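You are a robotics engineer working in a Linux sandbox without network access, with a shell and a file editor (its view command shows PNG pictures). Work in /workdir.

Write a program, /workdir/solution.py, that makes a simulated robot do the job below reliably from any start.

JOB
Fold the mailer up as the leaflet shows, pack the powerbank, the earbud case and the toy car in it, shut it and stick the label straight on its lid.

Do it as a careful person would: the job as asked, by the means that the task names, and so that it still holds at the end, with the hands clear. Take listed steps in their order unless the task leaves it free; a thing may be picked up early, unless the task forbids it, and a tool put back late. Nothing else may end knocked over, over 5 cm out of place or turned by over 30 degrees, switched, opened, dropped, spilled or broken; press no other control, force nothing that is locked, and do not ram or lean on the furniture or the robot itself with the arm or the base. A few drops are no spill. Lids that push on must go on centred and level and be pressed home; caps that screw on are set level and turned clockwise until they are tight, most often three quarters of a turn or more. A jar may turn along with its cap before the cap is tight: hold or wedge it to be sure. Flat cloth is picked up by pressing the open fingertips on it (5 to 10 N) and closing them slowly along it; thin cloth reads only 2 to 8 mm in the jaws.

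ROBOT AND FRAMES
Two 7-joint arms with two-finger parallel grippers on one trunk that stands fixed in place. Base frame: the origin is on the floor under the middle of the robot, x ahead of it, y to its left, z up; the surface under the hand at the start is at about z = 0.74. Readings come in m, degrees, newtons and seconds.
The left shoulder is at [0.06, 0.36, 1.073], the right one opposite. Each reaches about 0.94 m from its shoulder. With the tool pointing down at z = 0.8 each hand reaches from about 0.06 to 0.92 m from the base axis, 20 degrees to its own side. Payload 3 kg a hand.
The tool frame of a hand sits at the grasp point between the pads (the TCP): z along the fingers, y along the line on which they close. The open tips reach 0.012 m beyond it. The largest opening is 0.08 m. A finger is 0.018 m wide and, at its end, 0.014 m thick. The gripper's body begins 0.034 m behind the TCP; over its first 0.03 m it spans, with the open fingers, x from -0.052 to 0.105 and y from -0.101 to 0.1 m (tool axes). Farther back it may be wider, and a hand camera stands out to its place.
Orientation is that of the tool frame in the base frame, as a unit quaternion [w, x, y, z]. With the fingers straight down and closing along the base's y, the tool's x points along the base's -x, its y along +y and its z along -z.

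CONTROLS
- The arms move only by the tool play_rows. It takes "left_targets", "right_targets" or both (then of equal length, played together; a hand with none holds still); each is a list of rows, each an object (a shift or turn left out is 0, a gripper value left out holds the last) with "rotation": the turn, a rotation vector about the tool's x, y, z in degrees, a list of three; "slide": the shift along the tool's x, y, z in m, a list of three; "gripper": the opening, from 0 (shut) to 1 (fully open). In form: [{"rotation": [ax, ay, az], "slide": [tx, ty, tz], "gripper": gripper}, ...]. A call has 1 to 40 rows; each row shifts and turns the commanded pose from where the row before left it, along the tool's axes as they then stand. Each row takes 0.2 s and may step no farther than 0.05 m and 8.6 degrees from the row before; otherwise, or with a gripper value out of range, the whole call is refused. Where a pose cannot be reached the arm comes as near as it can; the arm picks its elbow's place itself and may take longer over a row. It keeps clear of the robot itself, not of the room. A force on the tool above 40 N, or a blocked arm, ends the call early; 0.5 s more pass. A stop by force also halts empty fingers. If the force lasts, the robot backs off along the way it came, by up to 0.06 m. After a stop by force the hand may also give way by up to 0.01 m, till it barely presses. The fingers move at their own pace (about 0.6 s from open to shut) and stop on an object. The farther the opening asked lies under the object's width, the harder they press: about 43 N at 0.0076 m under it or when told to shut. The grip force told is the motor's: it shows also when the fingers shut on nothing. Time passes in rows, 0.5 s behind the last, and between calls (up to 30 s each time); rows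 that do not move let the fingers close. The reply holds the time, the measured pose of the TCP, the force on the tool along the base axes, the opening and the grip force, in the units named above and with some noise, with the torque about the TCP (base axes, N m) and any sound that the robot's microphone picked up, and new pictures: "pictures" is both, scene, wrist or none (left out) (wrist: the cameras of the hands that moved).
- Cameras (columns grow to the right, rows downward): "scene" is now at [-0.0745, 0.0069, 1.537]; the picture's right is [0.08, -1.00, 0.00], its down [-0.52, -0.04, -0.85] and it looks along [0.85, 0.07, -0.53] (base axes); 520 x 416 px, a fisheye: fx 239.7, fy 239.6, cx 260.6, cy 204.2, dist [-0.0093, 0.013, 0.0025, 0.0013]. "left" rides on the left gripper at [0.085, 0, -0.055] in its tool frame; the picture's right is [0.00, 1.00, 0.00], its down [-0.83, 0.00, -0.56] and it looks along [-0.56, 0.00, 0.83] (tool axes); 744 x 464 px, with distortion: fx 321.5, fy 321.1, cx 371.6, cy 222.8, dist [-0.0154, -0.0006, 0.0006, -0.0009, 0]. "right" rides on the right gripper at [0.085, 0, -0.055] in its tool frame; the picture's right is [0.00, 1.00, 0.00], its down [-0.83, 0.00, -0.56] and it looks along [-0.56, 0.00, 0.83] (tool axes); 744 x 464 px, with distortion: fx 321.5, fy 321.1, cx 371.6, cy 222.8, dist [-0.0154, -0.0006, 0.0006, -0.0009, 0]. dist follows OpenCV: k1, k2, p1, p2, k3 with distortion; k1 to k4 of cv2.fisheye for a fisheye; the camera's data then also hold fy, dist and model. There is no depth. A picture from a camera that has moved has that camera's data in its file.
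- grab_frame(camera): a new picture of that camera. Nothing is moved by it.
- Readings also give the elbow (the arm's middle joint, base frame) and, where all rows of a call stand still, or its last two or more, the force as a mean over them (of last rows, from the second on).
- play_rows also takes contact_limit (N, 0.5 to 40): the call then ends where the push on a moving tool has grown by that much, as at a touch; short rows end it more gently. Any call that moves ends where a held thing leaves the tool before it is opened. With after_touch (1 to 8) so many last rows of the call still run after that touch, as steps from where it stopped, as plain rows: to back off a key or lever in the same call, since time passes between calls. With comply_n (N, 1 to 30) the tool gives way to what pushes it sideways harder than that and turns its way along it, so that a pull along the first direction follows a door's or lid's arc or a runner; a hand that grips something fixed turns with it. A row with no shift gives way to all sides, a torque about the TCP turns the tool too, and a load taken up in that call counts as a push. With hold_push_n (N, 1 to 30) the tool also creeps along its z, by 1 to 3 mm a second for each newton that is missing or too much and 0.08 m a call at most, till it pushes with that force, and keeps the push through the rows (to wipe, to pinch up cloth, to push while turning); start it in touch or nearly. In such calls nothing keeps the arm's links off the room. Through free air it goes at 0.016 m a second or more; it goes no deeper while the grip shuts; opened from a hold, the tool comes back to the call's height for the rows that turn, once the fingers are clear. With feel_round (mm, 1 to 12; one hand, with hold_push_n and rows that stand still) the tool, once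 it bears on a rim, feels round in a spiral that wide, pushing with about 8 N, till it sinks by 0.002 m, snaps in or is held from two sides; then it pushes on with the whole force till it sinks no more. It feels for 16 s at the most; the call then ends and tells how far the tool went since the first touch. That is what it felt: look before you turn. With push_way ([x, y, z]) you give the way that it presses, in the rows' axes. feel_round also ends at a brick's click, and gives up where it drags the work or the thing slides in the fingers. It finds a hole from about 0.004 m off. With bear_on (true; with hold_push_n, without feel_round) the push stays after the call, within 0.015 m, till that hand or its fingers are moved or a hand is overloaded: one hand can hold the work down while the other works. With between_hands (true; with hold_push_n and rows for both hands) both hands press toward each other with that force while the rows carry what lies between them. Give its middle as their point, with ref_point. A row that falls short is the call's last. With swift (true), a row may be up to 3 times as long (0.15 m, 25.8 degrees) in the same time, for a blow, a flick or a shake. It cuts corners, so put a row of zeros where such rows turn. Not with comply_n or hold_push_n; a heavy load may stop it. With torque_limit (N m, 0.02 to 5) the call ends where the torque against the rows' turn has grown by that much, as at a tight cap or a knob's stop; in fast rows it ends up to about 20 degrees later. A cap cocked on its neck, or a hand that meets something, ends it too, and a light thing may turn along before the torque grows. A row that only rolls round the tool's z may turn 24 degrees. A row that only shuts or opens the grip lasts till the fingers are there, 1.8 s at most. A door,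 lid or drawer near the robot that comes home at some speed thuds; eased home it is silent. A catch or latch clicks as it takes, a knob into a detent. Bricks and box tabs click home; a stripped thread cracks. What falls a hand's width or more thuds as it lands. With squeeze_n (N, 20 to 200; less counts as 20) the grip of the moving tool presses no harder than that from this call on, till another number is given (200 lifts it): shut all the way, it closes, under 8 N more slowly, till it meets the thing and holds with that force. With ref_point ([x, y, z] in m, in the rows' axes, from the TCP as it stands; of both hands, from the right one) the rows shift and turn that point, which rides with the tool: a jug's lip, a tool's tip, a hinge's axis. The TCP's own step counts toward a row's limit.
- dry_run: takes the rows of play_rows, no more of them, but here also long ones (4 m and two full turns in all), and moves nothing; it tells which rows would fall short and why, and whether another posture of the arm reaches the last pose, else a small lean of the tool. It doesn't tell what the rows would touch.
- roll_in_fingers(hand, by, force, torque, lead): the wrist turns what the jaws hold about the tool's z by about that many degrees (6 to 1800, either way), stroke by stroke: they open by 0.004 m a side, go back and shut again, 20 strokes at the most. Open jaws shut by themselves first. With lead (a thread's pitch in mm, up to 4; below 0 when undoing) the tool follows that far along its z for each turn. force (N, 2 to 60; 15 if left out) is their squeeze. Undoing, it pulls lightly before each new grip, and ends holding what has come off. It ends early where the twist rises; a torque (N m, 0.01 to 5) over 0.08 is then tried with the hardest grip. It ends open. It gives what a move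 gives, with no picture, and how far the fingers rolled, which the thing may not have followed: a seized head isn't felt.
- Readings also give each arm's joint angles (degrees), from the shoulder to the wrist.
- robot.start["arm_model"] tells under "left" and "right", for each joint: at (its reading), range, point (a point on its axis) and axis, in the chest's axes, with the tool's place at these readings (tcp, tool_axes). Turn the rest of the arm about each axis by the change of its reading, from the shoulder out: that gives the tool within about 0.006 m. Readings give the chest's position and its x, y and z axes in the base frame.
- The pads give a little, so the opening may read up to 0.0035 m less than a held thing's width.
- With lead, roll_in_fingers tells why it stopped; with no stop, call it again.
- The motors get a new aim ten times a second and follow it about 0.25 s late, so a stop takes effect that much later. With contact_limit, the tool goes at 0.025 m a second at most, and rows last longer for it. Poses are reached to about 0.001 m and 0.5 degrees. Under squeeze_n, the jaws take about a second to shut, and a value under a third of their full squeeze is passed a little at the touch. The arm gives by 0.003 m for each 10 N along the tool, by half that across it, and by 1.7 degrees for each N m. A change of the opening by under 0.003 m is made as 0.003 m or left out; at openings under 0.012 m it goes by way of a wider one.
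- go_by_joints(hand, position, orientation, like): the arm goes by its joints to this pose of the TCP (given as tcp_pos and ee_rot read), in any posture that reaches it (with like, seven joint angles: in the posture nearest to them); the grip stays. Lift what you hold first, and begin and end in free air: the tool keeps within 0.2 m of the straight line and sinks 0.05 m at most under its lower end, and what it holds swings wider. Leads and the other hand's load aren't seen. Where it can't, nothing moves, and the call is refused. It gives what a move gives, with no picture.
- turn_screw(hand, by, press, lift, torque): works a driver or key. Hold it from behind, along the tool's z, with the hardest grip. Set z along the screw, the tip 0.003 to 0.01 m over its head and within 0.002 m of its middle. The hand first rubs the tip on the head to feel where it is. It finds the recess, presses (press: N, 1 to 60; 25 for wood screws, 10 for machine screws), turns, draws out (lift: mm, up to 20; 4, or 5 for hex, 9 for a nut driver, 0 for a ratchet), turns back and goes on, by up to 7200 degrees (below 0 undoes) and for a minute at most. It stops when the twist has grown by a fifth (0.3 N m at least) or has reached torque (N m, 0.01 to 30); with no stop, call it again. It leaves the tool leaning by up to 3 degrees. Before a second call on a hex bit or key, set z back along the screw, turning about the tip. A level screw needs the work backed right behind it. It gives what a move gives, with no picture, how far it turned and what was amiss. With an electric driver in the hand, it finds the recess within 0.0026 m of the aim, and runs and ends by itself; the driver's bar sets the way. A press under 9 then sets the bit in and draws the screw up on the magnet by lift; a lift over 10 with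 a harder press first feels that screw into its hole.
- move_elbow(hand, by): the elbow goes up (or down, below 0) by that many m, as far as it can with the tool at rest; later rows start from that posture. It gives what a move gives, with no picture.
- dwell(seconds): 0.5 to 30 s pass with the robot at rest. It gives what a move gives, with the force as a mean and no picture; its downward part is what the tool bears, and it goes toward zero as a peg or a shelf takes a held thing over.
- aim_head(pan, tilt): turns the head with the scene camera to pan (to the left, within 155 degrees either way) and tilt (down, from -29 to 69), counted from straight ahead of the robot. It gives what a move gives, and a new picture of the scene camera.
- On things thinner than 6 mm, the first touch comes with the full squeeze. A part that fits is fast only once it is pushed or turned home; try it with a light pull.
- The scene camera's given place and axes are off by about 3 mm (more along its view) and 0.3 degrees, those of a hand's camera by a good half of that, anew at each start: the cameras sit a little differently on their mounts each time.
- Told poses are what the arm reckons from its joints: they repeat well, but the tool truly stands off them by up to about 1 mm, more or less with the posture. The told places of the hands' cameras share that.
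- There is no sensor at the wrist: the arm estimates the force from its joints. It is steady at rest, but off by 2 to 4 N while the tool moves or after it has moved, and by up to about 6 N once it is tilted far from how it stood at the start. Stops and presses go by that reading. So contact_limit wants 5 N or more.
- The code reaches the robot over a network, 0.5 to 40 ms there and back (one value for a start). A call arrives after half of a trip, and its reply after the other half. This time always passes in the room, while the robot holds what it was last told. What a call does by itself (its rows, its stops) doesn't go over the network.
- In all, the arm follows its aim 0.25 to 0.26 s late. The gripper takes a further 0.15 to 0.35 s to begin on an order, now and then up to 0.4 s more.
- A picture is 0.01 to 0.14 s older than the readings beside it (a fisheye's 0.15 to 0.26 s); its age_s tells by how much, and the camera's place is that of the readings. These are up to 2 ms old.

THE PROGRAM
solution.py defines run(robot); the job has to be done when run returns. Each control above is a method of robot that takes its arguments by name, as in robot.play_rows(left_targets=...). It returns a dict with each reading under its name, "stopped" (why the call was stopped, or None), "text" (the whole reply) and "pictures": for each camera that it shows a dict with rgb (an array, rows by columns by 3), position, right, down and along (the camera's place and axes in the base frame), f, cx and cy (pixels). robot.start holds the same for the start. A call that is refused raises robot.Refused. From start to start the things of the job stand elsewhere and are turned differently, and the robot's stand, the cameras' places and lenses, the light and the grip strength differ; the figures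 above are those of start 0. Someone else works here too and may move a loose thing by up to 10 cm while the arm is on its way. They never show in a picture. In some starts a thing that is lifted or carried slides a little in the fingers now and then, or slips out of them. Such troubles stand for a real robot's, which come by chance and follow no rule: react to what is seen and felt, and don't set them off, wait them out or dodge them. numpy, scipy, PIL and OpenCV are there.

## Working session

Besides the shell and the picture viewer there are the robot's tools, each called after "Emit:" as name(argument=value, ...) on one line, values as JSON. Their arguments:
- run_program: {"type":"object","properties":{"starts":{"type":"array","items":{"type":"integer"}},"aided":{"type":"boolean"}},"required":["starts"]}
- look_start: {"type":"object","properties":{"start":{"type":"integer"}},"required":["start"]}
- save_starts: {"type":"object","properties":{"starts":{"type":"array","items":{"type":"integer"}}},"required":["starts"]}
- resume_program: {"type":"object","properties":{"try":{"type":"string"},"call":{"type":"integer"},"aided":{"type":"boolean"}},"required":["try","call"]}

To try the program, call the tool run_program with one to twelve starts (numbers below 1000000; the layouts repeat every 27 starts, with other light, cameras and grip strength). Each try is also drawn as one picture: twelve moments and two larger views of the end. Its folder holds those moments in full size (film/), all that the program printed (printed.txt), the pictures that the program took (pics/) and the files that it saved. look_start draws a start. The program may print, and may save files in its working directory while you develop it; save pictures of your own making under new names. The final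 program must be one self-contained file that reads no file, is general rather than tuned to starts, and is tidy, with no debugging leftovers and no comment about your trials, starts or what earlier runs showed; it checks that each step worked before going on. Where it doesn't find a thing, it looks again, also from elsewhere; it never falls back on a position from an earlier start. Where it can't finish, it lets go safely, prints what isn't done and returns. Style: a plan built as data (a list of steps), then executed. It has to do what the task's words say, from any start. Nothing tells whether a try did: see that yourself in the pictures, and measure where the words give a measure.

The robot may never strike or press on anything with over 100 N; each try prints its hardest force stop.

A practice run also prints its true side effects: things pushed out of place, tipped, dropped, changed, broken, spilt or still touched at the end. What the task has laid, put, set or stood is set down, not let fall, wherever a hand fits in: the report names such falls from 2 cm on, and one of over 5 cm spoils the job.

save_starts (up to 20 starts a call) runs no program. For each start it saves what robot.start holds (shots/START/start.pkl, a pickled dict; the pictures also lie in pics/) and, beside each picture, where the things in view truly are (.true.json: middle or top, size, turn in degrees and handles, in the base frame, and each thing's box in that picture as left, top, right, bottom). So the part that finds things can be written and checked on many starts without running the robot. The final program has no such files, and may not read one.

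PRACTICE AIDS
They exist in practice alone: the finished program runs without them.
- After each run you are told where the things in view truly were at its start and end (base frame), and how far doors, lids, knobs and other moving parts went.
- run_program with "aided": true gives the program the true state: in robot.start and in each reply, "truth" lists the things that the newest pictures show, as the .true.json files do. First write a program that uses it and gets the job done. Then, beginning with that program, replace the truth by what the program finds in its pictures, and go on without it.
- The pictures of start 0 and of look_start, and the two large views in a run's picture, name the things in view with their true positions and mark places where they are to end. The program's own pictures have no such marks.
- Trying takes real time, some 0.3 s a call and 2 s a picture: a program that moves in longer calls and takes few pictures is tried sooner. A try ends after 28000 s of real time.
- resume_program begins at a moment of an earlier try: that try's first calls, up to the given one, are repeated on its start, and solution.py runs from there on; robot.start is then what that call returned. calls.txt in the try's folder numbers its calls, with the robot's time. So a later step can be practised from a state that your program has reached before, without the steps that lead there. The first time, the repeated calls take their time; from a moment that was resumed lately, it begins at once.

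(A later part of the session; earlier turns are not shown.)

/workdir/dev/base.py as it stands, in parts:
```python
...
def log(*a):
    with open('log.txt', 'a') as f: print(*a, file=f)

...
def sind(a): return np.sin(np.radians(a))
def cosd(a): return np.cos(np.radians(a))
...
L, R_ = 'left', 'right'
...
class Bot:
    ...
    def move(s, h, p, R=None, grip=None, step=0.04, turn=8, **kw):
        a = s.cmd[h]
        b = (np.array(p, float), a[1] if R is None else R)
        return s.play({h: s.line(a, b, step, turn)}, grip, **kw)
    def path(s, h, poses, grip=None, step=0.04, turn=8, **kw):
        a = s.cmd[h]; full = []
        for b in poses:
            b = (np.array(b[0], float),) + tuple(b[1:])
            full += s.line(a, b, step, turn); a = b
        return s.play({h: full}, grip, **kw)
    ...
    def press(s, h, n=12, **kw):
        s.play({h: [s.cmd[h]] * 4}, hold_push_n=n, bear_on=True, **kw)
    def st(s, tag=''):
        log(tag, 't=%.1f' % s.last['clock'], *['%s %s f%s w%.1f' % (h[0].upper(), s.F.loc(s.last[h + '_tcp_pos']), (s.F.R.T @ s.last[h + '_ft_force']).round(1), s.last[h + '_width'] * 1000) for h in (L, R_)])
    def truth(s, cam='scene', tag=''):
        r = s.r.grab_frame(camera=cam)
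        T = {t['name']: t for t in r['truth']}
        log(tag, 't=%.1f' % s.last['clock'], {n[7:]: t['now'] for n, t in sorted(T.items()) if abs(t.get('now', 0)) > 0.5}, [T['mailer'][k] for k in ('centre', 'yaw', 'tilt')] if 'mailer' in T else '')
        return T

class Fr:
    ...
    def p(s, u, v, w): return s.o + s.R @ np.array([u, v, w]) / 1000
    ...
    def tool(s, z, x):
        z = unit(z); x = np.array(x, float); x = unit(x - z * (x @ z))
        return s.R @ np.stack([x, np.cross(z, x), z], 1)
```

```bash
cd /workdir; ./last
```

```text
/workdir/runs/012_start2
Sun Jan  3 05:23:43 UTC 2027
--- y outer
 t=13.8 {} [[0.576, -0.049, 0.741], -89.0, 0]
 t=18.0 L [-0.6 48.6 16.9] f[-3.3  1.9 21.3] w79.9 R [  25.1 -137.9   12.3] f[1.  0.8 3.4] w0.0
 t=21.1 L [-0.6 48.6 16.9] f[-2.9  2.9 20.5] w79.9 R [  24.8 -134.7   12.3] f[  1.7 -14.5   6.8] w0.0
  ! ['stopped in row 4 (left hand): the force on the tool passed its limit at 40 N (the readings are from after the stop); the commanded pose is now the mea']
4 t=22.3 L [-0.4 49.1 17.2] f[-0.3 -0.6  2.1] w79.9 R [  24.7 -134.1   12.6] f[-0.1  0.8 -0.1] w0.0
 t=22.3 {} [[0.579, -0.049, 0.741], -89.0, 0]
8 t=24.8 L [-0.6 50.  17.6] f[0.1 1.6 2.2] w79.9 R [  25.  -128.4   18.9] f[-0.  -1.2  0.4] w0.0
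 t=24.8 {'back wall': 1.3, 'front wall': 0.8} [[0.582, -0.048, 0.743], -89.0, 1]
 t=25.8 {'front wall': 0.9} [[0.582, -0.048, 0.741], -89.0, 0]
--- x toward
 t=25.8 {'front wall': 0.9} [[0.582, -0.048, 0.741], -89.0, 0]
 t=31.0 L [ 0.5 43.3 17.4] f[ 0.6 -0.2  2. ] w79.9 R [  25.  -132.5   13. ] f[ 0.3 -0.5  3.2] w0.0
 t=34.1 L [ 0.7 43.6 17.4] f[0.  0.8 1.4] w79.9 R [  24.6 -123.6   13.1] f[-0.6 -2.   2.3] w0.0
4 t=35.6 L [ 0.7 43.5 17.4] f[0.  0.3 1.9] w79.9 R [  24.6 -123.1   16.2] f[ 0.5 -0.   0.1] w0.0
 t=35.6 {} [[0.589, -0.048, 0.741], -89.0, 0]
8 t=37.0 L [ 0.7 43.4 17.4] f[-0.3  0.   1.8] w79.9 R [  24.8 -123.4   20.4] f[-0.7  0.7 -1.3] w0.0
 t=37.0 {} [[0.589, -0.048, 0.741], -89.0, 0]
 t=37.9 {} [[0.589, -0.048, 0.741], -89.0, 0]
--- x vertical
 t=37.9 {} [[0.589, -0.048, 0.741], -89.0, 0]
 t=40.9 L [ 0.7 36.2 17.4] f[ 0.6 -0.5  2.2] w79.9 R [  24.9 -133.9   12.3] f[-0.8  1.6  2.2] w0.0
 t=44.0 L [ 0.5 36.4 17.4] f[0.1 0.5 1.9] w79.9 R [  24.2 -124.9   12.3] f[ 0.1 -1.4  3.1] w0.0
4 t=45.5 L [ 0.5 36.5 17.4] f[0.  0.5 2.3] w79.9 R [  24.6 -124.4   15.7] f[-0.1  1.1  0.5] w0.0
 t=45.5 {} [[0.595, -0.048, 0.741], -88.0, 0]
8 t=46.9 L [ 0.5 36.4 17.4] f[-0.1  0.5  2.2] w79.9 R [  24.8 -124.4   19.8] f[-0.3  0.6 -1.4] w0.0
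 t=46.9 {} [[0.595, -0.048, 0.741], -88.0, 0]
 t=47.8 {} [[0.595, -0.048, 0.741], -88.0, 0]
```

```bash
cd /workdir; cat > dev/e4.py <<'EOF'
def run(robot):
    b = Bot(robot)
    T = {t['name']: t for t in robot.start['truth']}
    F = b.F = Fr(T['mailer']['centre'], T['mailer']['yaw'])
    def probe(tag, p, R):
        rows = b.rows(b.cmd[R_], [(b.cmd[R_][0], R), (p, R)])
        r = robot.dry_run(right_targets=rows)
        log(tag, r['text'][:400].replace('\n', ' | '))
    b.move(R_, F.p(250, 0, 150), F.tool([0, 0, -1], [1, 0, 0]), grip=0)
    b.move(L, F.p(0, 0, 150), F.tool([0, 0, -1], [-1, 0, 0]), grip=1)
    probe('block-block', F.p(0, 0, 150), F.tool([0, 0, -1], [1, 0, 0]))
    probe('block-end', F.p(0, 0, 150), F.tool([0, 0, -1], [0, -1, 0]))
    probe('block-block lean 20', F.p(0, 0, 150), F.tool([-sind(20), 0, -cosd(20)], [1, 0, 0]))
    probe('block-block lean 45', F.p(0, 0, 150), F.tool([-1, 0, -1], [1, 0, 0]))
    b.move(L, F.p(0, 0, 150), F.tool([1, 0, -1], [-1, 0, 0]), grip=0)
    probe('both lean 45', F.p(0, 0, 150), F.tool([-1, 0, -1], [1, 0, 0]))
    b.move(L, F.p(0, 0, 150), F.tool([0, 0, -1], [-1, 0, 0]), grip=1)
    b.move(L, F.p(0, 52, 120), F.tool([0, 0, -1], [-0.01, 1, 0]))
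    b.move(L, F.p(0, 52, 19))
    r = b.move(L, F.p(0, 52, 10), step=0.001, contact_limit=6)
    b.press(L, 14); b.st()
    u = 25
    def attempt(name, z, x, pt, g, over=4, down=-0.2):
        log('---', name)
        T = b.truth('right')
        F = b.F = Fr(T['mailer']['centre'], T['mailer']['yaw'])
        R = F.tool(z, x)
        off = R @ np.array(pt) / 1000
        P = lambda v, w: F.p(u, v, w) - off
        b.move(R_, P(-135, 40), R, grip=g)
        b.move(R_, P(-125, 4))
        b.move(R_, P(-125, down), step=0.001); b.st()
        b.move(R_, P(-122 + over, down), step=0.0007); b.st()
        r = 63 - over
        for a in (4, 8, 12, 16, 20, 30):
            b.path(R_, [(P(-59 - r * cosd(a), r * sind(a)), R)], step=0.001); b.st(a)
            T = b.truth('right')
            if a > 4 and T['mailer front wall']['now'] < 2: break
        b.path(R_, [(P(-135, 20), R), (P(-135, 50), R)])
        return b.truth('right')['mailer front wall']['now'] > 4
    if attempt('x vertical', [0, 0, -1], [0, -1, 0], [-9, 0, 12], 0): return
    if attempt('y outer', [0, 0, -1], [1, 0, 0], [0, -13, 12], 0): return
    if attempt('x toward', [0, -0.1, -1], [0, -1, 0], [-9, 0, 12], 0): return
EOF
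cat dev/base.py dev/e4.py > solution.py
```

```text
(no output)
```

Emit:
run_program(starts=[2], aided=true)

```text
start 2: the program ran to its end; ended at 106 s after 52 calls; force stops 0; side effects: post box is still touched; post box back is still touched; picture: runs/013_start2/film.png
truly, at the start (base frame, m): mailer middle [0.576, -0.048, 0.741], turned -89.0 degrees; powerbank middle [0.841, 0.239, 0.75], turned 125.0 degrees; mailer inside top [0.58, -0.048, 0.743], turned -89.0 degrees; earbud case middle [0.83, 0.375, 0.751], turned -156.0 degrees; toy car middle [0.583, 0.295, 0.752], turned 51.0 degrees; label middle [0.713, -0.383, 0.815], turned -96.0 degrees; mailer right inner wall middle [0.579, -0.252, 0.741], turned to 0.0 degrees (shut 90.0, open 0.0); mailer right wall top middle [0.578, -0.218, 0.741], turned to 0.0 degrees (shut 90.0, open 0.0); mailer right outer wall middle [0.578, -0.183, 0.741], turned to -0.0 degrees (shut 90.0, open 0.0); mailer right front ear middle [0.489, -0.176, 0.741], turned to -0.0 degrees (shut 90.0, open 0.0); mailer left inner wall middle [0.572, 0.156, 0.741], turned to 0.0 degrees (shut 90.0, open 0.0); mailer right back ear middle [0.667, -0.173, 0.741], turned to 0.0 degrees (shut 90.0, open 0.0); mailer left wall top middle [0.573, 0.122, 0.741], turned to 0.0 degrees (shut 90.0, open 0.0); mailer left outer wall middle [0.573, 0.087, 0.741], turned to -0.0 degrees (shut 90.0, open 0.0); label feeder middle [0.752, -0.387, 0.777], turned -96.0 degrees; mailer left back ear middle [0.663, 0.079, 0.741], turned to 0.0 degrees (shut 90.0, open 0.0)
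truly, at the end (base frame, m): mailer middle [0.577, -0.049, 0.741], turned -89.0 degrees; powerbank middle [0.841, 0.239, 0.75], turned 125.0 degrees; mailer inside top [0.581, -0.049, 0.743], turned -89.0 degrees; earbud case middle [0.83, 0.375, 0.751], turned -156.0 degrees; toy car middle [0.583, 0.295, 0.752], turned 51.0 degrees; label middle [0.713, -0.383, 0.815], turned -96.0 degrees; mailer back wall middle [0.668, -0.048, 0.741], turned to 0.0 degrees (shut 90.0, open 0.0); mailer lid middle [0.757, -0.046, 0.741], turned to 0.0 degrees (shut 90.0, open 0.0); mailer right back ear middle [0.668, -0.174, 0.742], turned to 0.0 degrees (shut 90.0, open 0.0); mailer left back ear middle [0.664, 0.078, 0.742], turned to 0.0 degrees (shut 90.0, open 0.0); mailer front wall middle [0.487, -0.051, 0.742], turned to -0.0 degrees (shut 90.0, open 0.0); mailer right outer wall middle [0.579, -0.184, 0.742], turned to 0.0 degrees (shut 90.0, open 0.0); mailer left outer wall middle [0.575, 0.086, 0.742], turned to 0.0 degrees (shut 90.0, open 0.0); mailer right lid wing middle [0.759, -0.162, 0.742], turned to 0.0 degrees (shut 90.0, open 0.0); mailer left lid wing middle [0.755, 0.069, 0.742], turned to 0.0 degrees (shut 90.0, open 0.0); mailer right wall top middle [0.58, -0.219, 0.742], turned to -0.0 degrees (shut 90.0, open 0.0)
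truly, parts that move: mailer right inner wall turns from 90 (shut) to 0 (open) degrees: 0 at the start, 0 to 0 on the way, -0 at the end; mailer right wall top turns from 90 (shut) to 0 (open) degrees: 0 at the start, 0 to 0 on the way, -0 at the end; mailer right outer wall turns from 90 (shut) to 0 (open) degrees: -0 at the start, -0 to -0 on the way, 0 at the end; mailer right front ear turns from 90 (shut) to 0 (open) degrees: -0 at the start, -0 to -0 on the way, -0 at the end; mailer left inner wall turns from 90 (shut) to 0 (open) degrees: 0 at the start, 0 to 0 on the way, 0 at the end; mailer right back ear turns from 90 (shut) to 0 (open) degrees: 0 at the start, 0 to 0 on the way, 0 at the end; mailer left wall top turns from 90 (shut) to 0 (open) degrees: 0 at the start, 0 to 0 on the way, 0 at the end; mailer left outer wall turns from 90 (shut) to 0 (open) degrees: -0 at the start, -0 to -0 on the way, 0 at the end
```

```bash
cd /workdir; ./last 450
```

```text
/workdir/runs/013_start2
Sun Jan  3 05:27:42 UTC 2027
block-block right hand would fall short: row 2 (row 2: the arm would meet the other arm; short by 0.099 m and 0.0 degrees; no clear posture reaches the last pose from here)
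block-end right hand would fall short: row 2 (row 2: the arm would meet the other arm; short by 0.099 m and 0.0 degrees; no clear posture reaches the last pose from here)
block-block lean 20 right hand would fall short: row 2 (row 2: the arm would meet the other arm; short by 0.045 m and 0.0 degrees; no clear posture reaches the last pose from here; it does with the tool turned by [15.0, 0.0, 0.0] degrees about the base axes)
block-block lean 45 every row is in reach
both lean 45 every row is in reach
  ! ["stopped in row 9 (left hand): the force on the tool changed by as much as was asked; the commanded pose now lies on the row's line, as far along as th"]
 t=17.7 L [ 0.9 52.3 15.2] f[-4.3 -6.  13.8] w79.5 R [249.4  -0.8 150.6] f[ 0.5  1.7 -0.6] w0.0
--- x vertical
 t=17.7 {} [[0.576, -0.049, 0.742], -89.0, 0]
  ! ['right hand out of reach, approached as far as the arm can: row 12 (row 12: the arm would meet the other arm; short by 0.024 m and 8.0 degrees)']
  ! ['right hand out of reach, approached as far as the arm can: row 1 (row 1: the arm would meet the other arm; short by 0.025 m and 0.0 degrees)']
 t=33.3 L [ 0.1 52.7 15.2] f[-3.6 -4.8 13.2] w79.7 R [  44.7 -132.3   60.1] f[-0.4  1.1 -0.6] w0.0
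 t=35.8 L [ 0.1 52.7 15.2] f[-3.5 -4.7 13.3] w79.7 R [  44.7 -132.3   60.1] f[-0.4  1.1 -0.6] w0.0
4 t=37.4 L [ 0.1 52.7 15.2] f[-3.5 -4.6 13.1] w79.7 R [  44.7 -132.3   60.1] f[-0.4  1.1 -0.6] w0.0
 t=37.4 {} [[0.577, -0.049, 0.741], -89.0, 0]
8 t=38.9 L [ 0.1 52.7 15.2] f[-3.4 -4.6 13.1] w79.7 R [  44.7 -132.3   60.1] f[-0.4  1.1 -0.6] w0.0
 t=38.9 {} [[0.577, -0.049, 0.741], -89.0, 0]
 t=39.9 {} [[0.577, -0.049, 0.741], -89.0, 0]
--- y outer
 t=39.9 {} [[0.577, -0.049, 0.741], -89.0, 0]
  ! ['right hand out of reach, approached as far as the arm can: row 10 (row 10: the arm would meet the other arm; short by 0.001 m and 6.0 degrees)']
  ! ['right hand out of reach, approached as far as the arm can: row 1 (row 1: the arm would meet the other arm; short by 0.028 m and 0.0 degrees)']
 t=62.1 L [ 0.1 52.2 15.2] f[-3.6 -3.6 14.6] w79.7 R [  46.6 -152.9   94.4] f[-0.3  0.1 -1.4] w0.0
 t=64.6 L [ 0.1 52.3 15.2] f[-3.6 -3.5 14.6] w79.7 R [  46.6 -152.9   94.4] f[-0.3  0.1 -1.4] w0.0
4 t=66.1 L [ 0.1 52.3 15.2] f[-3.6 -3.5 14.5] w79.7 R [  46.6 -152.9   94.4] f[-0.3  0.1 -1.4] w0.0
 t=66.1 {} [[0.577, -0.049, 0.741], -89.0, 0]
8 t=67.7 L [ 0.1 52.3 15.2] f[-3.6 -3.5 14.6] w79.7 R [  46.6 -152.9   94.4] f[-0.3  0.1 -1.4] w0.0
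 t=67.7 {} [[0.577, -0.049, 0.741], -89.0, 0]
 t=69.4 {} [[0.577, -0.049, 0.741], -89.0, 0]
--- x toward
 t=69.4 {} [[0.577, -0.049, 0.741], -89.0, 0]
  ! ['right hand out of reach, approached as far as the arm can: row 12 (row 12: the arm would meet the other arm; short by 0.0 m and 4.0 degrees)']
  ! ['right hand out of reach, approached as far as the arm can: row 1 (row 1: the arm would meet the other arm; short by 0.039 m and 0.0 degrees)']
 t=99.3 L [ 0.3 52.6 15.2] f[-3.4 -3.5 14.6] w79.7 R [  44.2 -164.5  127.4] f[-0.7  0.9 -1.1] w0.0
 t=101.8 L [ 0.3 52.6 15.2] f[-3.4 -3.4 14.6] w79.7 R [  44.2 -164.5  127.4] f[-0.7  0.9 -1.1] w0.0
4 t=103.3 L [ 0.3 52.6 15.2] f[-3.5 -3.3 14.4] w79.7 R [  44.  -164.4  131.9] f[-0.5  2.   0.3] w0.0
 t=103.3 {} [[0.577, -0.049, 0.741], -89.0, 0]
8 t=104.9 L [ 0.3 52.6 15.2] f[-3.3 -3.2 14.6] w79.7 R [  43.7 -164.   135.9] f[0.1 1.  0. ] w0.0
 t=104.9 {} [[0.577, -0.049, 0.741], -89.0, 0]
 t=105.8 {} [[0.577, -0.049, 0.741], -89.0, 0]
```

```bash
cd /workdir; cat > dev/e4.py <<'EOF'
def run(robot):
    b = Bot(robot)
    T = {t['name']: t for t in robot.start['truth']}
    F = b.F = Fr(T['mailer']['centre'], T['mailer']['yaw'])
    u = -25
    b.move(R_, F.p(u, -160, 150), F.tool([0, 0, -1], [0, -1, 0]), grip=0)
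    b.move(L, F.p(u, 45, 120), F.tool([0, 0, -1], [0, 1, 0]))
    b.move(L, F.p(u, 45, 19))
    r = b.move(L, F.p(u, 45, 10), step=0.001, contact_limit=6)
    b.press(L, 14); b.st()
    def attempt(name, z, x, pt, g, over=5, down=-0.2):
        log('---', name)
        T = b.truth('right')
        F = b.F = Fr(T['mailer']['centre'], T['mailer']['yaw'])
        R = F.tool(z, x)
        off = R @ np.array(pt) / 1000
        P = lambda v, w: F.p(u, v, w) - off
        b.move(R_, P(-135, 40), R, grip=g)
        b.move(R_, P(-125, 4))
        b.move(R_, P(-125, down), step=0.001); b.st()
        b.move(R_, P(-122 + over, down), step=0.0007); b.st()
        r = 63 - over
        for a in (4, 8, 12, 16, 20, 30, 45):
            b.path(R_, [(P(-59 - r * cosd(a), r * sind(a)), R)], step=0.001); b.st(a)
            T = b.truth('right')
            if a > 4 and T['mailer front wall']['now'] < 2: break
        b.path(R_, [(P(-135, 30), R), (P(-135, 50), R)])
        return b.truth('right')['mailer front wall']['now'] > 4
    if attempt('x vertical', [0, 0, -1], [0, -1, 0], [-9, 0, 12], 0): return
    if attempt('y outer', [0, 0, -1], [-1, 0, 0], [0, 13, 12], 0): return
    if attempt('x toward', [0, -0.1, -1], [0, -1, 0], [-9, 0, 12], 0): return
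EOF
cat dev/base.py dev/e4.py > solution.py
```

```text
(no output)
```

Emit:
run_program(starts=[5], aided=true)

```text
start 5: the program ran to its end; ended at 45 s after 37 calls; force stops 0; side effects: post box is still touched; picture: runs/014_start5/film.png
truly, at the start (base frame, m): mailer middle [0.626, -0.144, 0.741], turned 2.0 degrees; powerbank middle [0.525, 0.354, 0.75], turned -167.0 degrees; mailer inside top [0.626, -0.14, 0.743], turned 2.0 degrees; earbud case middle [0.466, 0.149, 0.751], turned 104.0 degrees; toy car middle [0.702, 0.3, 0.752], turned -39.0 degrees; label middle [0.717, -0.372, 0.815], turned -118.0 degrees; mailer tuck flap middle [0.616, 0.12, 0.741], turned to -0.0 degrees (shut 90.0, open 0.0); mailer front wall middle [0.629, -0.234, 0.741], turned to 0.0 degrees (shut 90.0, open 0.0); mailer left lid wing middle [0.504, 0.031, 0.741], turned to 0.0 degrees (shut 90.0, open 0.0); mailer lid middle [0.619, 0.035, 0.741], turned to -0.0 degrees (shut 90.0, open 0.0); mailer left front ear middle [0.503, -0.238, 0.741], turned to -0.0 degrees (shut 90.0, open 0.0); mailer left outer wall middle [0.491, -0.149, 0.741], turned to -0.0 degrees (shut 90.0, open 0.0); mailer right front ear middle [0.755, -0.228, 0.741], turned to -0.0 degrees (shut 90.0, open 0.0); label feeder middle [0.753, -0.39, 0.777], turned -118.0 degrees; mailer right outer wall middle [0.761, -0.139, 0.741], turned to -0.0 degrees (shut 90.0, open 0.0); mailer back wall middle [0.622, -0.054, 0.741], turned to -0.0 degrees (shut 90.0, open 0.0)
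truly, at the end (base frame, m): mailer middle [0.627, -0.141, 0.741], turned 2.0 degrees; powerbank middle [0.525, 0.354, 0.75], turned -167.0 degrees; mailer inside top [0.627, -0.137, 0.743], turned 2.0 degrees; earbud case middle [0.466, 0.149, 0.751], turned 104.0 degrees; toy car middle [0.702, 0.3, 0.752], turned -39.0 degrees; mailer back wall middle [0.624, -0.05, 0.741], turned to 0.0 degrees (shut 90.0, open 0.0); mailer front wall middle [0.63, -0.23, 0.751], turned to 17.1 degrees (shut 90.0, open 0.0); mailer left back ear middle [0.498, -0.056, 0.742], turned to 0.0 degrees (shut 90.0, open 0.0); mailer left outer wall middle [0.492, -0.146, 0.742], turned to 0.4 degrees (shut 90.0, open 0.0); mailer left front ear middle [0.504, -0.233, 0.75], turned to 0.0 degrees (shut 90.0, open 0.0); mailer lid middle [0.621, 0.038, 0.742], turned to 0.0 degrees (shut 90.0, open 0.0); mailer right back ear middle [0.75, -0.047, 0.742], turned to 0.0 degrees (shut 90.0, open 0.0); mailer right outer wall middle [0.762, -0.136, 0.742], turned to 0.4 degrees (shut 90.0, open 0.0); mailer left lid wing middle [0.505, 0.035, 0.742], turned to 0.0 degrees (shut 90.0, open 0.0); mailer right front ear middle [0.756, -0.224, 0.75], turned to 0.0 degrees (shut 90.0, open 0.0); label feeder middle [0.753, -0.39, 0.777], turned -118.0 degrees
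truly, parts that move: mailer tuck flap turns from 90 (shut) to 0 (open) degrees: -0 at the start, -0 to -0 on the way, -0 at the end; mailer front wall turns from 90 (shut) to 0 (open) degrees: 0 at the start, 0 to 43.5 on the way, 17.1 at the end; mailer left lid wing turns from 90 (shut) to 0 (open) degrees: 0 at the start, 0 to 0 on the way, 0 at the end; mailer lid turns from 90 (shut) to 0 (open) degrees: -0 at the start, -0 to -0 on the way, 0 at the end; mailer left front ear turns from 90 (shut) to 0 (open) degrees: -0 at the start, -0 to -0 on the way, 0 at the end; mailer left outer wall turns from 90 (shut) to 0 (open) degrees: -0 at the start, -0 to 0.5 on the way, 0.4 at the end; mailer right front ear turns from 90 (shut) to 0 (open) degrees: -0 at the start, -0 to -0 on the way, 0 at the end; mailer right outer wall turns from 90 (shut) to 0 (open) degrees: -0 at the start, -0 to 0.4 on the way, 0.4 at the end
```

```bash
cd /workdir; ./last 450
```

```text
/workdir/runs/014_start5
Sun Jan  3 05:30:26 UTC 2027
  ! ["stopped in row 9 (left hand): the force on the tool changed by as much as was asked; the commanded pose now lies on the row's line, as far along as th"]
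 t=10.5 L [-24.2  44.4  14.9] f[-2.5  2.6 15.1] w80.0 R [ -25.2 -159.2  149.7] f[ 0.3 -0.8 -1. ] w0.0
--- x vertical
 t=10.5 {} [[0.626, -0.145, 0.741], 2.0, 0]
 t=14.1 L [-24.   45.4  15. ] f[-1.7  1.6 13.2] w80.0 R [ -25.2 -132.9   12.6] f[-0.7 -0.2  2.1] w0.0
 t=17.0 L [-23.1  46.6  15. ] f[ 0.3  2.2 13.5] w80.0 R [ -25.4 -128.4   12.6] f[ 1.1 -8.3  3. ] w0.0
4 t=18.5 L [-23.1  46.7  14.9] f[-0.   2.6 13.7] w80.0 R [ -25.3 -128.5   14.4] f[ 1.9 -9.2 -1.5] w0.0
 t=18.5 {'front wall': 1.6} [[0.627, -0.143, 0.741], 2.0, 0]
8 t=20.1 L [-23.1  46.7  15. ] f[ 0.3  1.1 12.9] w80.0 R [ -25.4 -124.4   19.4] f[ 0.3  0.5 -0.9] w0.0
 t=20.1 {'front wall': 0.9} [[0.627, -0.143, 0.741], 2.0, 0]
 t=21.1 {'front wall': 0.9} [[0.627, -0.143, 0.741], 2.0, 0]
--- y outer
 t=21.1 {'front wall': 0.9} [[0.627, -0.143, 0.741], 2.0, 0]
 t=26.4 L [-24.1  44.7  15. ] f[ 0.4  2.2 13.7] w80.0 R [ -25.8 -136.8   12.3] f[1.  0.8 0.9] w0.0
 t=29.4 L [-24.1  44.7  15. ] f[ 0.4  2.3 13.5] w80.0 R [ -25.6 -134.5   12.7] f[  0.2 -13.    2.8] w0.0
4 t=30.9 L [-23.7  44.8  14.9] f[-0.9  5.2 15.2] w80.0 R [ -25.2 -132.2   15.4] f[ 3.  -9.2 -0.9] w0.0
 t=30.9 {'front wall': 3.3} [[0.627, -0.141, 0.741], 2.0, 0]
8 t=32.5 L [-23.7  44.8  15. ] f[-0.3  4.5 13.5] w80.0 R [ -25.1 -131.    18.8] f[ 1.9 -7.3 -1.6] w0.0
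 t=32.5 {'front wall': 6.3} [[0.627, -0.141, 0.742], 2.0, 0]
12 t=34.0 L [-23.6  44.9  15.1] f[-0.5  4.8 13.8] w80.0 R [ -25.2 -130.8   22.2] f[ 1.  -7.5 -3.4] w0.0
 t=34.0 {'back wall': 0.6, 'front wall': 8.2} [[0.627, -0.141, 0.742], 2.0, 1]
16 t=35.6 L [-23.6  44.9  15.3] f[-0.9  5.  14.5] w80.0 R [ -25.5 -130.1   26.8] f[ 1.8 -7.1 -3. ] w0.0
 t=35.6 {'back wall': 1.1, 'front wall': 10.7} [[0.627, -0.141, 0.743], 2.0, 1]
20 t=37.2 L [-23.6  44.9  15.5] f[-1.2  5.3 14.7] w80.0 R [ -25.2 -129.2   30.9] f[ 3.2 -7.9 -2.5] w0.0
 t=37.2 {'back wall': 1.8, 'front wall': 12.8} [[0.627, -0.141, 0.743], 2.0, 2]
30 t=39.9 L [-23.6  45.   15.5] f[-0.1  4.5 12.7] w80.0 R [ -25.6 -125.7   39.8] f[  0.9 -11.7  -0.6] w0.0
 t=39.9 {'back wall': 1.6, 'front wall': 21.7} [[0.627, -0.141, 0.743], 2.0, 2]
45 t=43.7 L [-23.6  44.9  14.9] f[ 0.2  4.  12.6] w80.0 R [ -25.5 -114.7   54.6] f[ 0.6 -8.5  0. ] w0.0
 t=43.7 {'front wall': 43.5} [[0.627, -0.141, 0.741], 2.0, 0]
 t=44.6 {'front wall': 17.1} [[0.627, -0.141, 0.741], 2.0, 0]
```

```bash
cd /workdir; cat > dev/e4.py <<'EOF'
def run(robot):
    b = Bot(robot)
    F = b.F = Fr([0.627, -0.141], 2)
    u = -25
    R = F.tool([0, sind(40), -cosd(40)], [0, -1, 0])
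    off = R @ np.array([-9, 0, 12]) / 1000
    P = lambda v, w: F.p(u, v, w) - off
    arc = lambda a, r: (P(-59 - r * cosd(a) - 1.4 * sind(a), r * sind(a) + 1.4 - 1.4 * cosd(a)), R)
    b.last = robot.dwell(seconds=5); b.truth('right', 'rel')
    b.move(R_, F.p(u, -160, 110))
    b.move(R_, F.p(u, -160, 110), F.tool([0, 0, -1], [-0.01, 1, 0]))
    R = F.tool([0, sind(40), -cosd(40)], [0, 1, 0])
    off = R @ np.array([9, 0, 12]) / 1000
    b.move(R_, P(-135, 40), R)
    b.path(R_, [(P(-130, 14), R), (P(-114, 14), R)], step=0.004)
    a0 = 18
    for A in (60, 90, 110, 130, 150, 170):
        b.path(R_, [arc(a, 54) for a in list(np.arange(a0, A, 4)) + [A]], step=0.004); b.st()
        b.truth('right', A)
        b.path(R_, [arc(a, 54) for a in np.arange(A, max(17, A * 0.3), -8)], step=0.01)
        b.truth('right', 'rel')
        b.last = robot.dwell(seconds=5); a0 = b.truth('right', 'rel')['mailer front wall']['now'] - 10
    b.last = robot.dwell(seconds=20); T = b.truth('right', 'rel')
EOF
cat dev/base.py dev/e4.py > solution.py
```

```text
(no output)
```

Emit:
resume_program(try="runs/014_start5", call=36, aided=true)

```text
start 5: the program ran to its end; ended at 144 s after 44 calls; force stops 0; side effects: post box is still touched; post box front is still touched; picture: runs/015_start5/film.png
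truly, at the start (base frame, m): mailer middle [0.626, -0.144, 0.741], turned 2.0 degrees; powerbank middle [0.525, 0.354, 0.75], turned -167.0 degrees; mailer inside top [0.626, -0.14, 0.743], turned 2.0 degrees; earbud case middle [0.466, 0.149, 0.751], turned 104.0 degrees; toy car middle [0.702, 0.3, 0.752], turned -39.0 degrees; label middle [0.717, -0.372, 0.815], turned -118.0 degrees; mailer tuck flap middle [0.616, 0.12, 0.741], turned to -0.0 degrees (shut 90.0, open 0.0); mailer front wall middle [0.629, -0.234, 0.741], turned to 0.0 degrees (shut 90.0, open 0.0); mailer left lid wing middle [0.504, 0.031, 0.741], turned to 0.0 degrees (shut 90.0, open 0.0); mailer lid middle [0.619, 0.035, 0.741], turned to -0.0 degrees (shut 90.0, open 0.0); mailer left front ear middle [0.503, -0.238, 0.741], turned to -0.0 degrees (shut 90.0, open 0.0); mailer left outer wall middle [0.491, -0.149, 0.741], turned to -0.0 degrees (shut 90.0, open 0.0); mailer right front ear middle [0.755, -0.228, 0.741], turned to -0.0 degrees (shut 90.0, open 0.0); label feeder middle [0.753, -0.39, 0.777], turned -118.0 degrees; mailer right outer wall middle [0.761, -0.139, 0.741], turned to -0.0 degrees (shut 90.0, open 0.0); mailer back wall middle [0.622, -0.054, 0.741], turned to -0.0 degrees (shut 90.0, open 0.0)
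truly, at the end (base frame, m): mailer middle [0.627, -0.141, 0.741], turned 2.0 degrees; powerbank middle [0.525, 0.354, 0.75], turned -167.0 degrees; mailer inside top [0.627, -0.137, 0.743], turned 2.0 degrees; earbud case middle [0.466, 0.149, 0.751], turned 104.0 degrees; toy car middle [0.702, 0.3, 0.752], turned -39.0 degrees; mailer front wall middle [0.628, -0.184, 0.768], turned to 121.1 degrees (shut 90.0, open 0.0); mailer back wall middle [0.624, -0.051, 0.741], turned to 0.0 degrees (shut 90.0, open 0.0); mailer left front ear middle [0.502, -0.189, 0.767], turned to 0.0 degrees (shut 90.0, open 0.0); mailer left back ear middle [0.498, -0.057, 0.742], turned to 0.0 degrees (shut 90.0, open 0.0); mailer left outer wall middle [0.492, -0.146, 0.742], turned to 0.6 degrees (shut 90.0, open 0.0); mailer lid middle [0.621, 0.038, 0.741], turned to -0.0 degrees (shut 90.0, open 0.0); mailer left wall top middle [0.457, -0.148, 0.742], turned to -0.0 degrees (shut 90.0, open 0.0); mailer right front ear middle [0.755, -0.18, 0.767], turned to 0.0 degrees (shut 90.0, open 0.0); mailer right back ear middle [0.75, -0.048, 0.742], turned to 0.0 degrees (shut 90.0, open 0.0); mailer right outer wall middle [0.762, -0.137, 0.742], turned to 0.6 degrees (shut 90.0, open 0.0); mailer left lid wing middle [0.505, 0.034, 0.742], turned to 0.0 degrees (shut 90.0, open 0.0)
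truly, parts that move: mailer tuck flap turns from 90 (shut) to 0 (open) degrees: -0 at the start, -0 to -0 on the way, -0 at the end; mailer front wall turns from 90 (shut) to 0 (open) degrees: 0 at the start, 0 to 121.1 on the way, 121.1 at the end; mailer left lid wing turns from 90 (shut) to 0 (open) degrees: 0 at the start, 0 to 0 on the way, 0 at the end; mailer lid turns from 90 (shut) to 0 (open) degrees: -0 at the start, -0 to -0 on the way, -0 at the end; mailer left front ear turns from 90 (shut) to 0 (open) degrees: -0 at the start, -0 to -0 on the way, 0 at the end; mailer left outer wall turns from 90 (shut) to 0 (open) degrees: -0 at the start, -0 to 0.7 on the way, 0.6 at the end; mailer right front ear turns from 90 (shut) to 0 (open) degrees: -0 at the start, -0 to -0 on the way, 0 at the end; mailer right outer wall turns from 90 (shut) to 0 (open) degrees: -0 at the start, -0 to 0.6 on the way, 0.6 at the end
```

```bash
cd /workdir; ./last 450
```

```text
/workdir/runs/015_start5
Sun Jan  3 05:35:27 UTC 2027
rel t=50.2 {'front wall': 17.1} [[0.627, -0.141, 0.741], 2.0, 0]
 t=62.5 L [-23.5  42.5  16.5] f[-0.4  2.8 14.8] w80.0 R [ -24.  -102.8   51.4] f[ 0.4 -4.1 -2.6] w0.0
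60 t=62.5 {'back wall': 3.6, 'front wall': 50.8, 'left outer wall': 0.7, 'right outer wall': 0.6} [[0.627, -0.141, 0.745], 2.0, 4]
rel t=64.4 {'front wall': 25.4, 'left outer wall': 0.7, 'right outer wall': 0.6} [[0.627, -0.141, 0.741], 2.0, 0]
rel t=70.0 {'front wall': 25.3, 'left outer wall': 0.7, 'right outer wall': 0.6} [[0.627, -0.141, 0.741], 2.0, 0]
 t=74.8 L [-23.4  42.   15. ] f[ 3.7  0.6 11.5] w80.0 R [-23.2 -75.8  61. ] f[ 0.6 -4.6  0.4] w0.0
90 t=74.8 {'front wall': 89.6, 'left outer wall': 0.7, 'right outer wall': 0.6} [[0.627, -0.141, 0.742], 2.0, 0]
rel t=76.9 {'front wall': 43.4, 'left outer wall': 0.7, 'right outer wall': 0.6} [[0.627, -0.141, 0.741], 2.0, 0]
rel t=82.5 {'front wall': 43.4, 'left outer wall': 0.7, 'right outer wall': 0.6} [[0.627, -0.141, 0.741], 2.0, 0]
 t=87.2 L [-23.5  41.9  15. ] f[ 3.1  1.3 13.4] w80.0 R [-24.1 -56.4  57.9] f[ 0.7 -3.8  1.5] w0.0
110 t=87.2 {'front wall': 110.1, 'left outer wall': 0.7, 'right outer wall': 0.6} [[0.627, -0.141, 0.741], 2.0, 0]
rel t=89.8 {'front wall': 55.2, 'left outer wall': 0.7, 'right outer wall': 0.6} [[0.627, -0.141, 0.741], 2.0, 0]
rel t=95.3 {'front wall': 55.2, 'left outer wall': 0.7, 'right outer wall': 0.6} [[0.627, -0.141, 0.741], 2.0, 0]
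  ! ['right hand out of reach, approached as far as the arm can: row 22 (row 22: the arm would meet the other arm; short by 0.004 m and 0.0 degrees)']
 t=100.3 L [-23.5  41.9  15. ] f[ 3.2  1.3 13.4] w80.0 R [-24.  -47.5  53.1] f[-0.5 -5.2  1.5] w0.0
130 t=100.3 {'front wall': 120.6, 'left outer wall': 0.7, 'right outer wall': 0.6} [[0.627, -0.141, 0.742], 2.0, 0]
  ! ['right hand out of reach, approached as far as the arm can: row 1 (row 1: the arm would meet the other arm; short by 0.01 m and 0.0 degrees)']
rel t=101.1 {'front wall': 120.6, 'left outer wall': 0.7, 'right outer wall': 0.6} [[0.627, -0.141, 0.741], 2.0, 0]
rel t=106.6 {'front wall': 120.8, 'left outer wall': 0.7, 'right outer wall': 0.6} [[0.627, -0.141, 0.742], 2.0, 0]
  ! ['right hand out of reach, approached as far as the arm can: row 7 (row 7: the arm would meet the other arm; short by 0.004 m and 0.0 degrees)']
 t=108.6 L [-23.6  41.9  15. ] f[ 3.1  1.2 13.5] w80.0 R [-24.8 -47.9  52.2] f[ 2.1 -3.5  1. ] w0.0
150 t=108.6 {'front wall': 120.8, 'left outer wall': 0.6, 'right outer wall': 0.6} [[0.627, -0.141, 0.741], 2.0, 0]
  ! ['right hand out of reach, approached as far as the arm can: row 1 (row 1: the arm would meet the other arm; short by 0.009 m and 0.0 degrees)']
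rel t=109.4 {'front wall': 120.8, 'left outer wall': 0.6, 'right outer wall': 0.6} [[0.627, -0.141, 0.741], 2.0, 0]
rel t=114.9 {'front wall': 120.9, 'left outer wall': 0.6, 'right outer wall': 0.6} [[0.627, -0.141, 0.741], 2.0, 0]
  ! ['right hand out of reach, approached as far as the arm can: row 7 (row 7: the arm would meet the other arm; short by 0.004 m and 0.0 degrees)']
 t=116.9 L [-23.6  41.9  15. ] f[ 3.   1.1 13.3] w80.0 R [-25.3 -47.6  52.5] f[-0.6 -4.5  1.5] w0.0
170 t=116.9 {'front wall': 121.0, 'left outer wall': 0.6, 'right outer wall': 0.6} [[0.627, -0.141, 0.741], 2.0, 0]
  ! ['right hand out of reach, approached as far as the arm can: row 1 (row 1: the arm would meet the other arm; short by 0.009 m and 0.0 degrees)']
rel t=117.7 {'front wall': 121.0, 'left outer wall': 0.6, 'right outer wall': 0.6} [[0.627, -0.141, 0.741], 2.0, 0]
rel t=123.2 {'front wall': 121.0, 'left outer wall': 0.6, 'right outer wall': 0.6} [[0.627, -0.141, 0.741], 2.0, 0]
rel t=143.8 {'front wall': 121.1, 'left outer wall': 0.6, 'right outer wall': 0.6} [[0.627, -0.141, 0.741], 2.0, 0]
```

```bash
cd /workdir; grep -n -e ' 95.3' -e ' 89.8' runs/015_start5/calls.txt; cat > dev/e4.py <<'EOF'
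def run(robot):
    b = Bot(robot)
    F = b.F = Fr([0.627, -0.141], 2)
    u = -25
    R = F.tool([0, sind(40), -cosd(40)], [0, -1, 0])
    off = R @ np.array([-9, 0, 12]) / 1000
    P = lambda v, w: F.p(u, v, w) - off
    arc = lambda a, r: (P(-59 - r * cosd(a) - 1.4 * sind(a), r * sind(a) + 1.4 - 1.4 * cosd(a)), R)
    R = F.tool([0, 0, -1], [-1, 0, 0])
    off = R @ np.array([0, 13, 12]) / 1000
    b.move(L, F.p(u, 45, 30)); b.move(L, F.p(u, 170, 19))
    b.move(L, F.p(u, 170, 10), step=0.001, contact_limit=6)
    b.press(L, 14); b.st()
    b.path(R_, [(P(-130, 14), R)], step=0.01)
    b.path(R_, [(P(-116, 14), R)] + [arc(a, 57) for a in range(18, 60, 4)], step=0.002)
    b.truth('right', 60)
    b.path(R_, [arc(a, 54) for a in range(60, 131, 5)], step=0.004)
    b.truth('right', 130)
    b.path(R_, [arc(a, 54) for a in range(130, 60, -8)] + [(P(-120, 80), R)], step=0.01)
    b.truth('right', 'rel')
    R = F.tool([0, 0, -1], [0, -1, 0])
    off = R @ np.array([-9, 0, 12]) / 1000
    b.move(R_, P(-120, 80), R)
    b.move(R_, P(-110, 50), R)
    a0 = 65
    for A in (150, 165, 177):
        b.path(R_, [arc(a, 54) for a in list(np.arange(a0, A, 4)) + [A]], step=0.003, contact_limit=15); b.st()
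        b.truth('right', A)
        b.path(R_, [arc(a, 54) for a in np.arange(A - 20, 70, -8)], step=0.01)
        a0 = b.truth('right', 'rel')['mailer front wall']['now'] - 5
EOF
cat dev/base.py dev/e4.py > solution.py
```

```text
57:57 89.8 s play_rows
58:58 89.8 s grab_frame
59:59 95.3 s dwell
```

Emit:
resume_program(try="runs/014_start5", call=36, aided=true)

```text
start 5: the program ran to its end; ended at 134 s after 30 calls; force stops 0; side effects: post box lid is still touched; picture: runs/016_start5/film.png
truly, at the start (base frame, m): mailer middle [0.626, -0.144, 0.741], turned 2.0 degrees; powerbank middle [0.525, 0.354, 0.75], turned -167.0 degrees; mailer inside top [0.626, -0.14, 0.743], turned 2.0 degrees; earbud case middle [0.466, 0.149, 0.751], turned 104.0 degrees; toy car middle [0.702, 0.3, 0.752], turned -39.0 degrees; label middle [0.717, -0.372, 0.815], turned -118.0 degrees; mailer tuck flap middle [0.616, 0.12, 0.741], turned to -0.0 degrees (shut 90.0, open 0.0); mailer front wall middle [0.629, -0.234, 0.741], turned to 0.0 degrees (shut 90.0, open 0.0); mailer left lid wing middle [0.504, 0.031, 0.741], turned to 0.0 degrees (shut 90.0, open 0.0); mailer lid middle [0.619, 0.035, 0.741], turned to -0.0 degrees (shut 90.0, open 0.0); mailer left front ear middle [0.503, -0.238, 0.741], turned to -0.0 degrees (shut 90.0, open 0.0); mailer left outer wall middle [0.491, -0.149, 0.741], turned to -0.0 degrees (shut 90.0, open 0.0); mailer right front ear middle [0.755, -0.228, 0.741], turned to -0.0 degrees (shut 90.0, open 0.0); label feeder middle [0.753, -0.39, 0.777], turned -118.0 degrees; mailer right outer wall middle [0.761, -0.139, 0.741], turned to -0.0 degrees (shut 90.0, open 0.0); mailer back wall middle [0.622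, -0.054, 0.741], turned to -0.0 degrees (shut 90.0, open 0.0)
truly, at the end (base frame, m): mailer middle [0.62, -0.11, 0.742], turned -1.0 degrees; powerbank middle [0.525, 0.354, 0.75], turned -167.0 degrees; mailer inside top [0.62, -0.106, 0.743], turned -1.0 degrees; earbud case middle [0.466, 0.149, 0.751], turned 104.0 degrees; toy car middle [0.702, 0.3, 0.752], turned -39.0 degrees; mailer lid middle [0.623, 0.069, 0.741], turned to 0.0 degrees (shut 90.0, open 0.0); mailer back wall middle [0.622, -0.02, 0.741], turned to -0.0 degrees (shut 90.0, open 0.0); mailer front wall middle [0.618, -0.199, 0.751], turned to 17.0 degrees (shut 90.0, open 0.0); mailer left lid wing middle [0.508, 0.072, 0.742], turned to 0.1 degrees (shut 90.0, open 0.0); mailer left back ear middle [0.495, -0.019, 0.742], turned to 0.1 degrees (shut 90.0, open 0.0); mailer left front ear middle [0.492, -0.196, 0.75], turned to -0.0 degrees (shut 90.0, open 0.0); mailer tuck flap middle [0.625, 0.154, 0.742], turned to 0.1 degrees (shut 90.0, open 0.0); mailer right lid wing middle [0.739, 0.067, 0.742], turned to 0.1 degrees (shut 90.0, open 0.0); mailer right front ear middle [0.744, -0.201, 0.75], turned to -0.0 degrees (shut 90.0, open 0.0); mailer right back ear middle [0.748, -0.024, 0.742], turned to 0.0 degrees (shut 90.0, open 0.0); mailer left outer wall middle [0.485, -0.108, 0.741], turned to 0.0 degrees (shut 90.0, open 0.0)
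truly, parts that move: mailer tuck flap turns from 90 (shut) to 0 (open) degrees: -0 at the start, -0 to 0.1 on the way, 0.1 at the end; mailer front wall turns from 90 (shut) to 0 (open) degrees: 0 at the start, 0 to 17.1 on the way, 17 at the end; mailer left lid wing turns from 90 (shut) to 0 (open) degrees: 0 at the start, 0 to 0.1 on the way, 0.1 at the end; mailer lid turns from 90 (shut) to 0 (open) degrees: -0 at the start, -0 to -0 on the way, 0 at the end; mailer left front ear turns from 90 (shut) to 0 (open) degrees: -0 at the start, -0 to -0 on the way, -0 at the end; mailer left outer wall turns from 90 (shut) to 0 (open) degrees: -0 at the start, -0 to 0.4 on the way, 0 at the end; mailer right front ear turns from 90 (shut) to 0 (open) degrees: -0 at the start, -0 to -0 on the way, -0 at the end; mailer right outer wall turns from 90 (shut) to 0 (open) degrees: -0 at the start, -0 to 0.4 on the way, -0 at the end
```

```bash
cd /workdir; ./last 450
```

```text
/workdir/runs/016_start5
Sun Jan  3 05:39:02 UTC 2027
  ! ["stopped in row 5 (left hand): the force on the tool changed by as much as was asked; the commanded pose now lies on the row's line, as far along as th"]
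 t=49.6 L [-27.  169.5  15. ] f[-0.3  1.9 13.7] w80.0 R [ -25.7 -148.2   62.3] f[ 0.7 -0.  -0.3] w0.0
60 t=57.6 {'front wall': 17.0} [[0.62, -0.11, 0.742], -1.0, 0]
130 t=64.0 {'front wall': 17.0} [[0.62, -0.11, 0.742], -1.0, 0]
rel t=67.4 {'front wall': 17.0} [[0.62, -0.11, 0.742], -1.0, 0]
 t=82.5 L [-26.9 169.5  15. ] f[ 0.2  1.7 13.7] w80.0 R [-25.2 -21.6  43.1] f[-0.2 -0.5  1.2] w0.0
150 t=82.5 {'front wall': 17.0} [[0.62, -0.11, 0.742], -1.0, 0]
rel t=84.9 {'front wall': 17.0} [[0.62, -0.11, 0.742], -1.0, 0]
 t=105.7 L [-26.9 169.4  15. ] f[ 0.4  1.8 13.3] w80.0 R [-25.2 -13.5  28.9] f[ 0.2 -0.8  1.6] w0.0
165 t=105.7 {'front wall': 17.0} [[0.62, -0.11, 0.742], -1.0, 0]
rel t=108.5 {'front wall': 17.0} [[0.62, -0.11, 0.742], -1.0, 0]
 t=130.5 L [-26.9 169.4  15. ] f[ 0.3  1.5 13.5] w80.0 R [-25.3 -11.8  17. ] f[ 0.8 -0.   0.1] w0.0
177 t=130.5 {'front wall': 17.0} [[0.62, -0.11, 0.742], -1.0, 0]
rel t=133.5 {'front wall': 17.0} [[0.62, -0.11, 0.742], -1.0, 0]
```

```bash
cd /workdir; python3 - <<'EOF'
s=open('dev/e4.py').read()
s=s.replace("b.move(L, F.p(u, 45, 30)); b.move(L, F.p(u, 170, 19))","b.move(L, F.p(u, 45, 40)); b.move(L, F.p(u, 170, 40)); b.move(L, F.p(u, 170, 19), step=0.01)")
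s=s.replace(", contact_limit=15","").replace("(150, 165, 177)","(145, 160, 175)")
s=s.replace("    b.truth('right', 60)\n","    if b.truth('right', 60)['mailer front wall']['now'] < 30: return\n")
open('dev/e4.py','w').write(s)
EOF
cat dev/base.py dev/e4.py > solution.py
```

```text
(no output)
```

Emit:
resume_program(try="runs/014_start5", call=36, aided=true)

```text
start 5: the program ran to its end; ended at 112 s after 29 calls; force stops 1, the hardest at 40 N; side effects: post box lid is still touched; picture: runs/017_start5/film.png
truly, at the start (base frame, m): mailer middle [0.626, -0.144, 0.741], turned 2.0 degrees; powerbank middle [0.525, 0.354, 0.75], turned -167.0 degrees; mailer inside top [0.626, -0.14, 0.743], turned 2.0 degrees; earbud case middle [0.466, 0.149, 0.751], turned 104.0 degrees; toy car middle [0.702, 0.3, 0.752], turned -39.0 degrees; label middle [0.717, -0.372, 0.815], turned -118.0 degrees; mailer tuck flap middle [0.616, 0.12, 0.741], turned to -0.0 degrees (shut 90.0, open 0.0); mailer front wall middle [0.629, -0.234, 0.741], turned to 0.0 degrees (shut 90.0, open 0.0); mailer left lid wing middle [0.504, 0.031, 0.741], turned to 0.0 degrees (shut 90.0, open 0.0); mailer lid middle [0.619, 0.035, 0.741], turned to -0.0 degrees (shut 90.0, open 0.0); mailer left front ear middle [0.503, -0.238, 0.741], turned to -0.0 degrees (shut 90.0, open 0.0); mailer left outer wall middle [0.491, -0.149, 0.741], turned to -0.0 degrees (shut 90.0, open 0.0); mailer right front ear middle [0.755, -0.228, 0.741], turned to -0.0 degrees (shut 90.0, open 0.0); label feeder middle [0.753, -0.39, 0.777], turned -118.0 degrees; mailer right outer wall middle [0.761, -0.139, 0.741], turned to -0.0 degrees (shut 90.0, open 0.0); mailer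 back wall middle [0.622, -0.054, 0.741], turned to -0.0 degrees (shut 90.0, open 0.0)
truly, at the end (base frame, m): mailer middle [0.63, -0.139, 0.742], turned 2.0 degrees; powerbank middle [0.525, 0.354, 0.75], turned -167.0 degrees; mailer inside top [0.63, -0.135, 0.743], turned 2.0 degrees; earbud case middle [0.466, 0.149, 0.751], turned 104.0 degrees; toy car middle [0.702, 0.3, 0.752], turned -39.0 degrees; mailer lid middle [0.623, 0.041, 0.741], turned to 0.0 degrees (shut 90.0, open 0.0); mailer front wall middle [0.632, -0.198, 0.773], turned to 88.7 degrees (shut 90.0, open 0.0); mailer back wall middle [0.627, -0.048, 0.741], turned to -0.0 degrees (shut 90.0, open 0.0); mailer left lid wing middle [0.508, 0.037, 0.742], turned to 0.1 degrees (shut 90.0, open 0.0); mailer left front ear middle [0.508, -0.213, 0.771], turned to -22.6 degrees (shut 90.0, open 0.0); mailer tuck flap middle [0.62, 0.126, 0.742], turned to 0.0 degrees (shut 90.0, open 0.0); mailer left back ear middle [0.5, -0.054, 0.742], turned to 0.0 degrees (shut 90.0, open 0.0); mailer right lid wing middle [0.739, 0.046, 0.742], turned to 0.0 degrees (shut 90.0, open 0.0); mailer left outer wall middle [0.495, -0.143, 0.742], turned to 0.0 degrees (shut 90.0, open 0.0); mailer right front ear middle [0.756, -0.204, 0.771], turned to -22.6 degrees (shut 90.0, open 0.0); mailer right back ear middle [0.753, -0.045, 0.742], turned to 0.2 degrees (shut 90.0, open 0.0)
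truly, parts that move: mailer tuck flap turns from 90 (shut) to 0 (open) degrees: -0 at the start, -0 to -0 on the way, 0 at the end; mailer front wall turns from 90 (shut) to 0 (open) degrees: 0 at the start, 0 to 153.5 on the way, 88.7 at the end; mailer left lid wing turns from 90 (shut) to 0 (open) degrees: 0 at the start, 0 to 0.1 on the way, 0.1 at the end; mailer lid turns from 90 (shut) to 0 (open) degrees: -0 at the start, -0 to -0 on the way, 0 at the end; mailer left front ear turns from 90 (shut) to 0 (open) degrees: -0 at the start, -48.5 to -0 on the way, -22.6 at the end; mailer left outer wall turns from 90 (shut) to 0 (open) degrees: -0 at the start, -0 to 0.4 on the way, 0 at the end; mailer right front ear turns from 90 (shut) to 0 (open) degrees: -0 at the start, -48.5 to -0 on the way, -22.6 at the end; mailer right outer wall turns from 90 (shut) to 0 (open) degrees: -0 at the start, -0 to 0.4 on the way, 0 at the end
```

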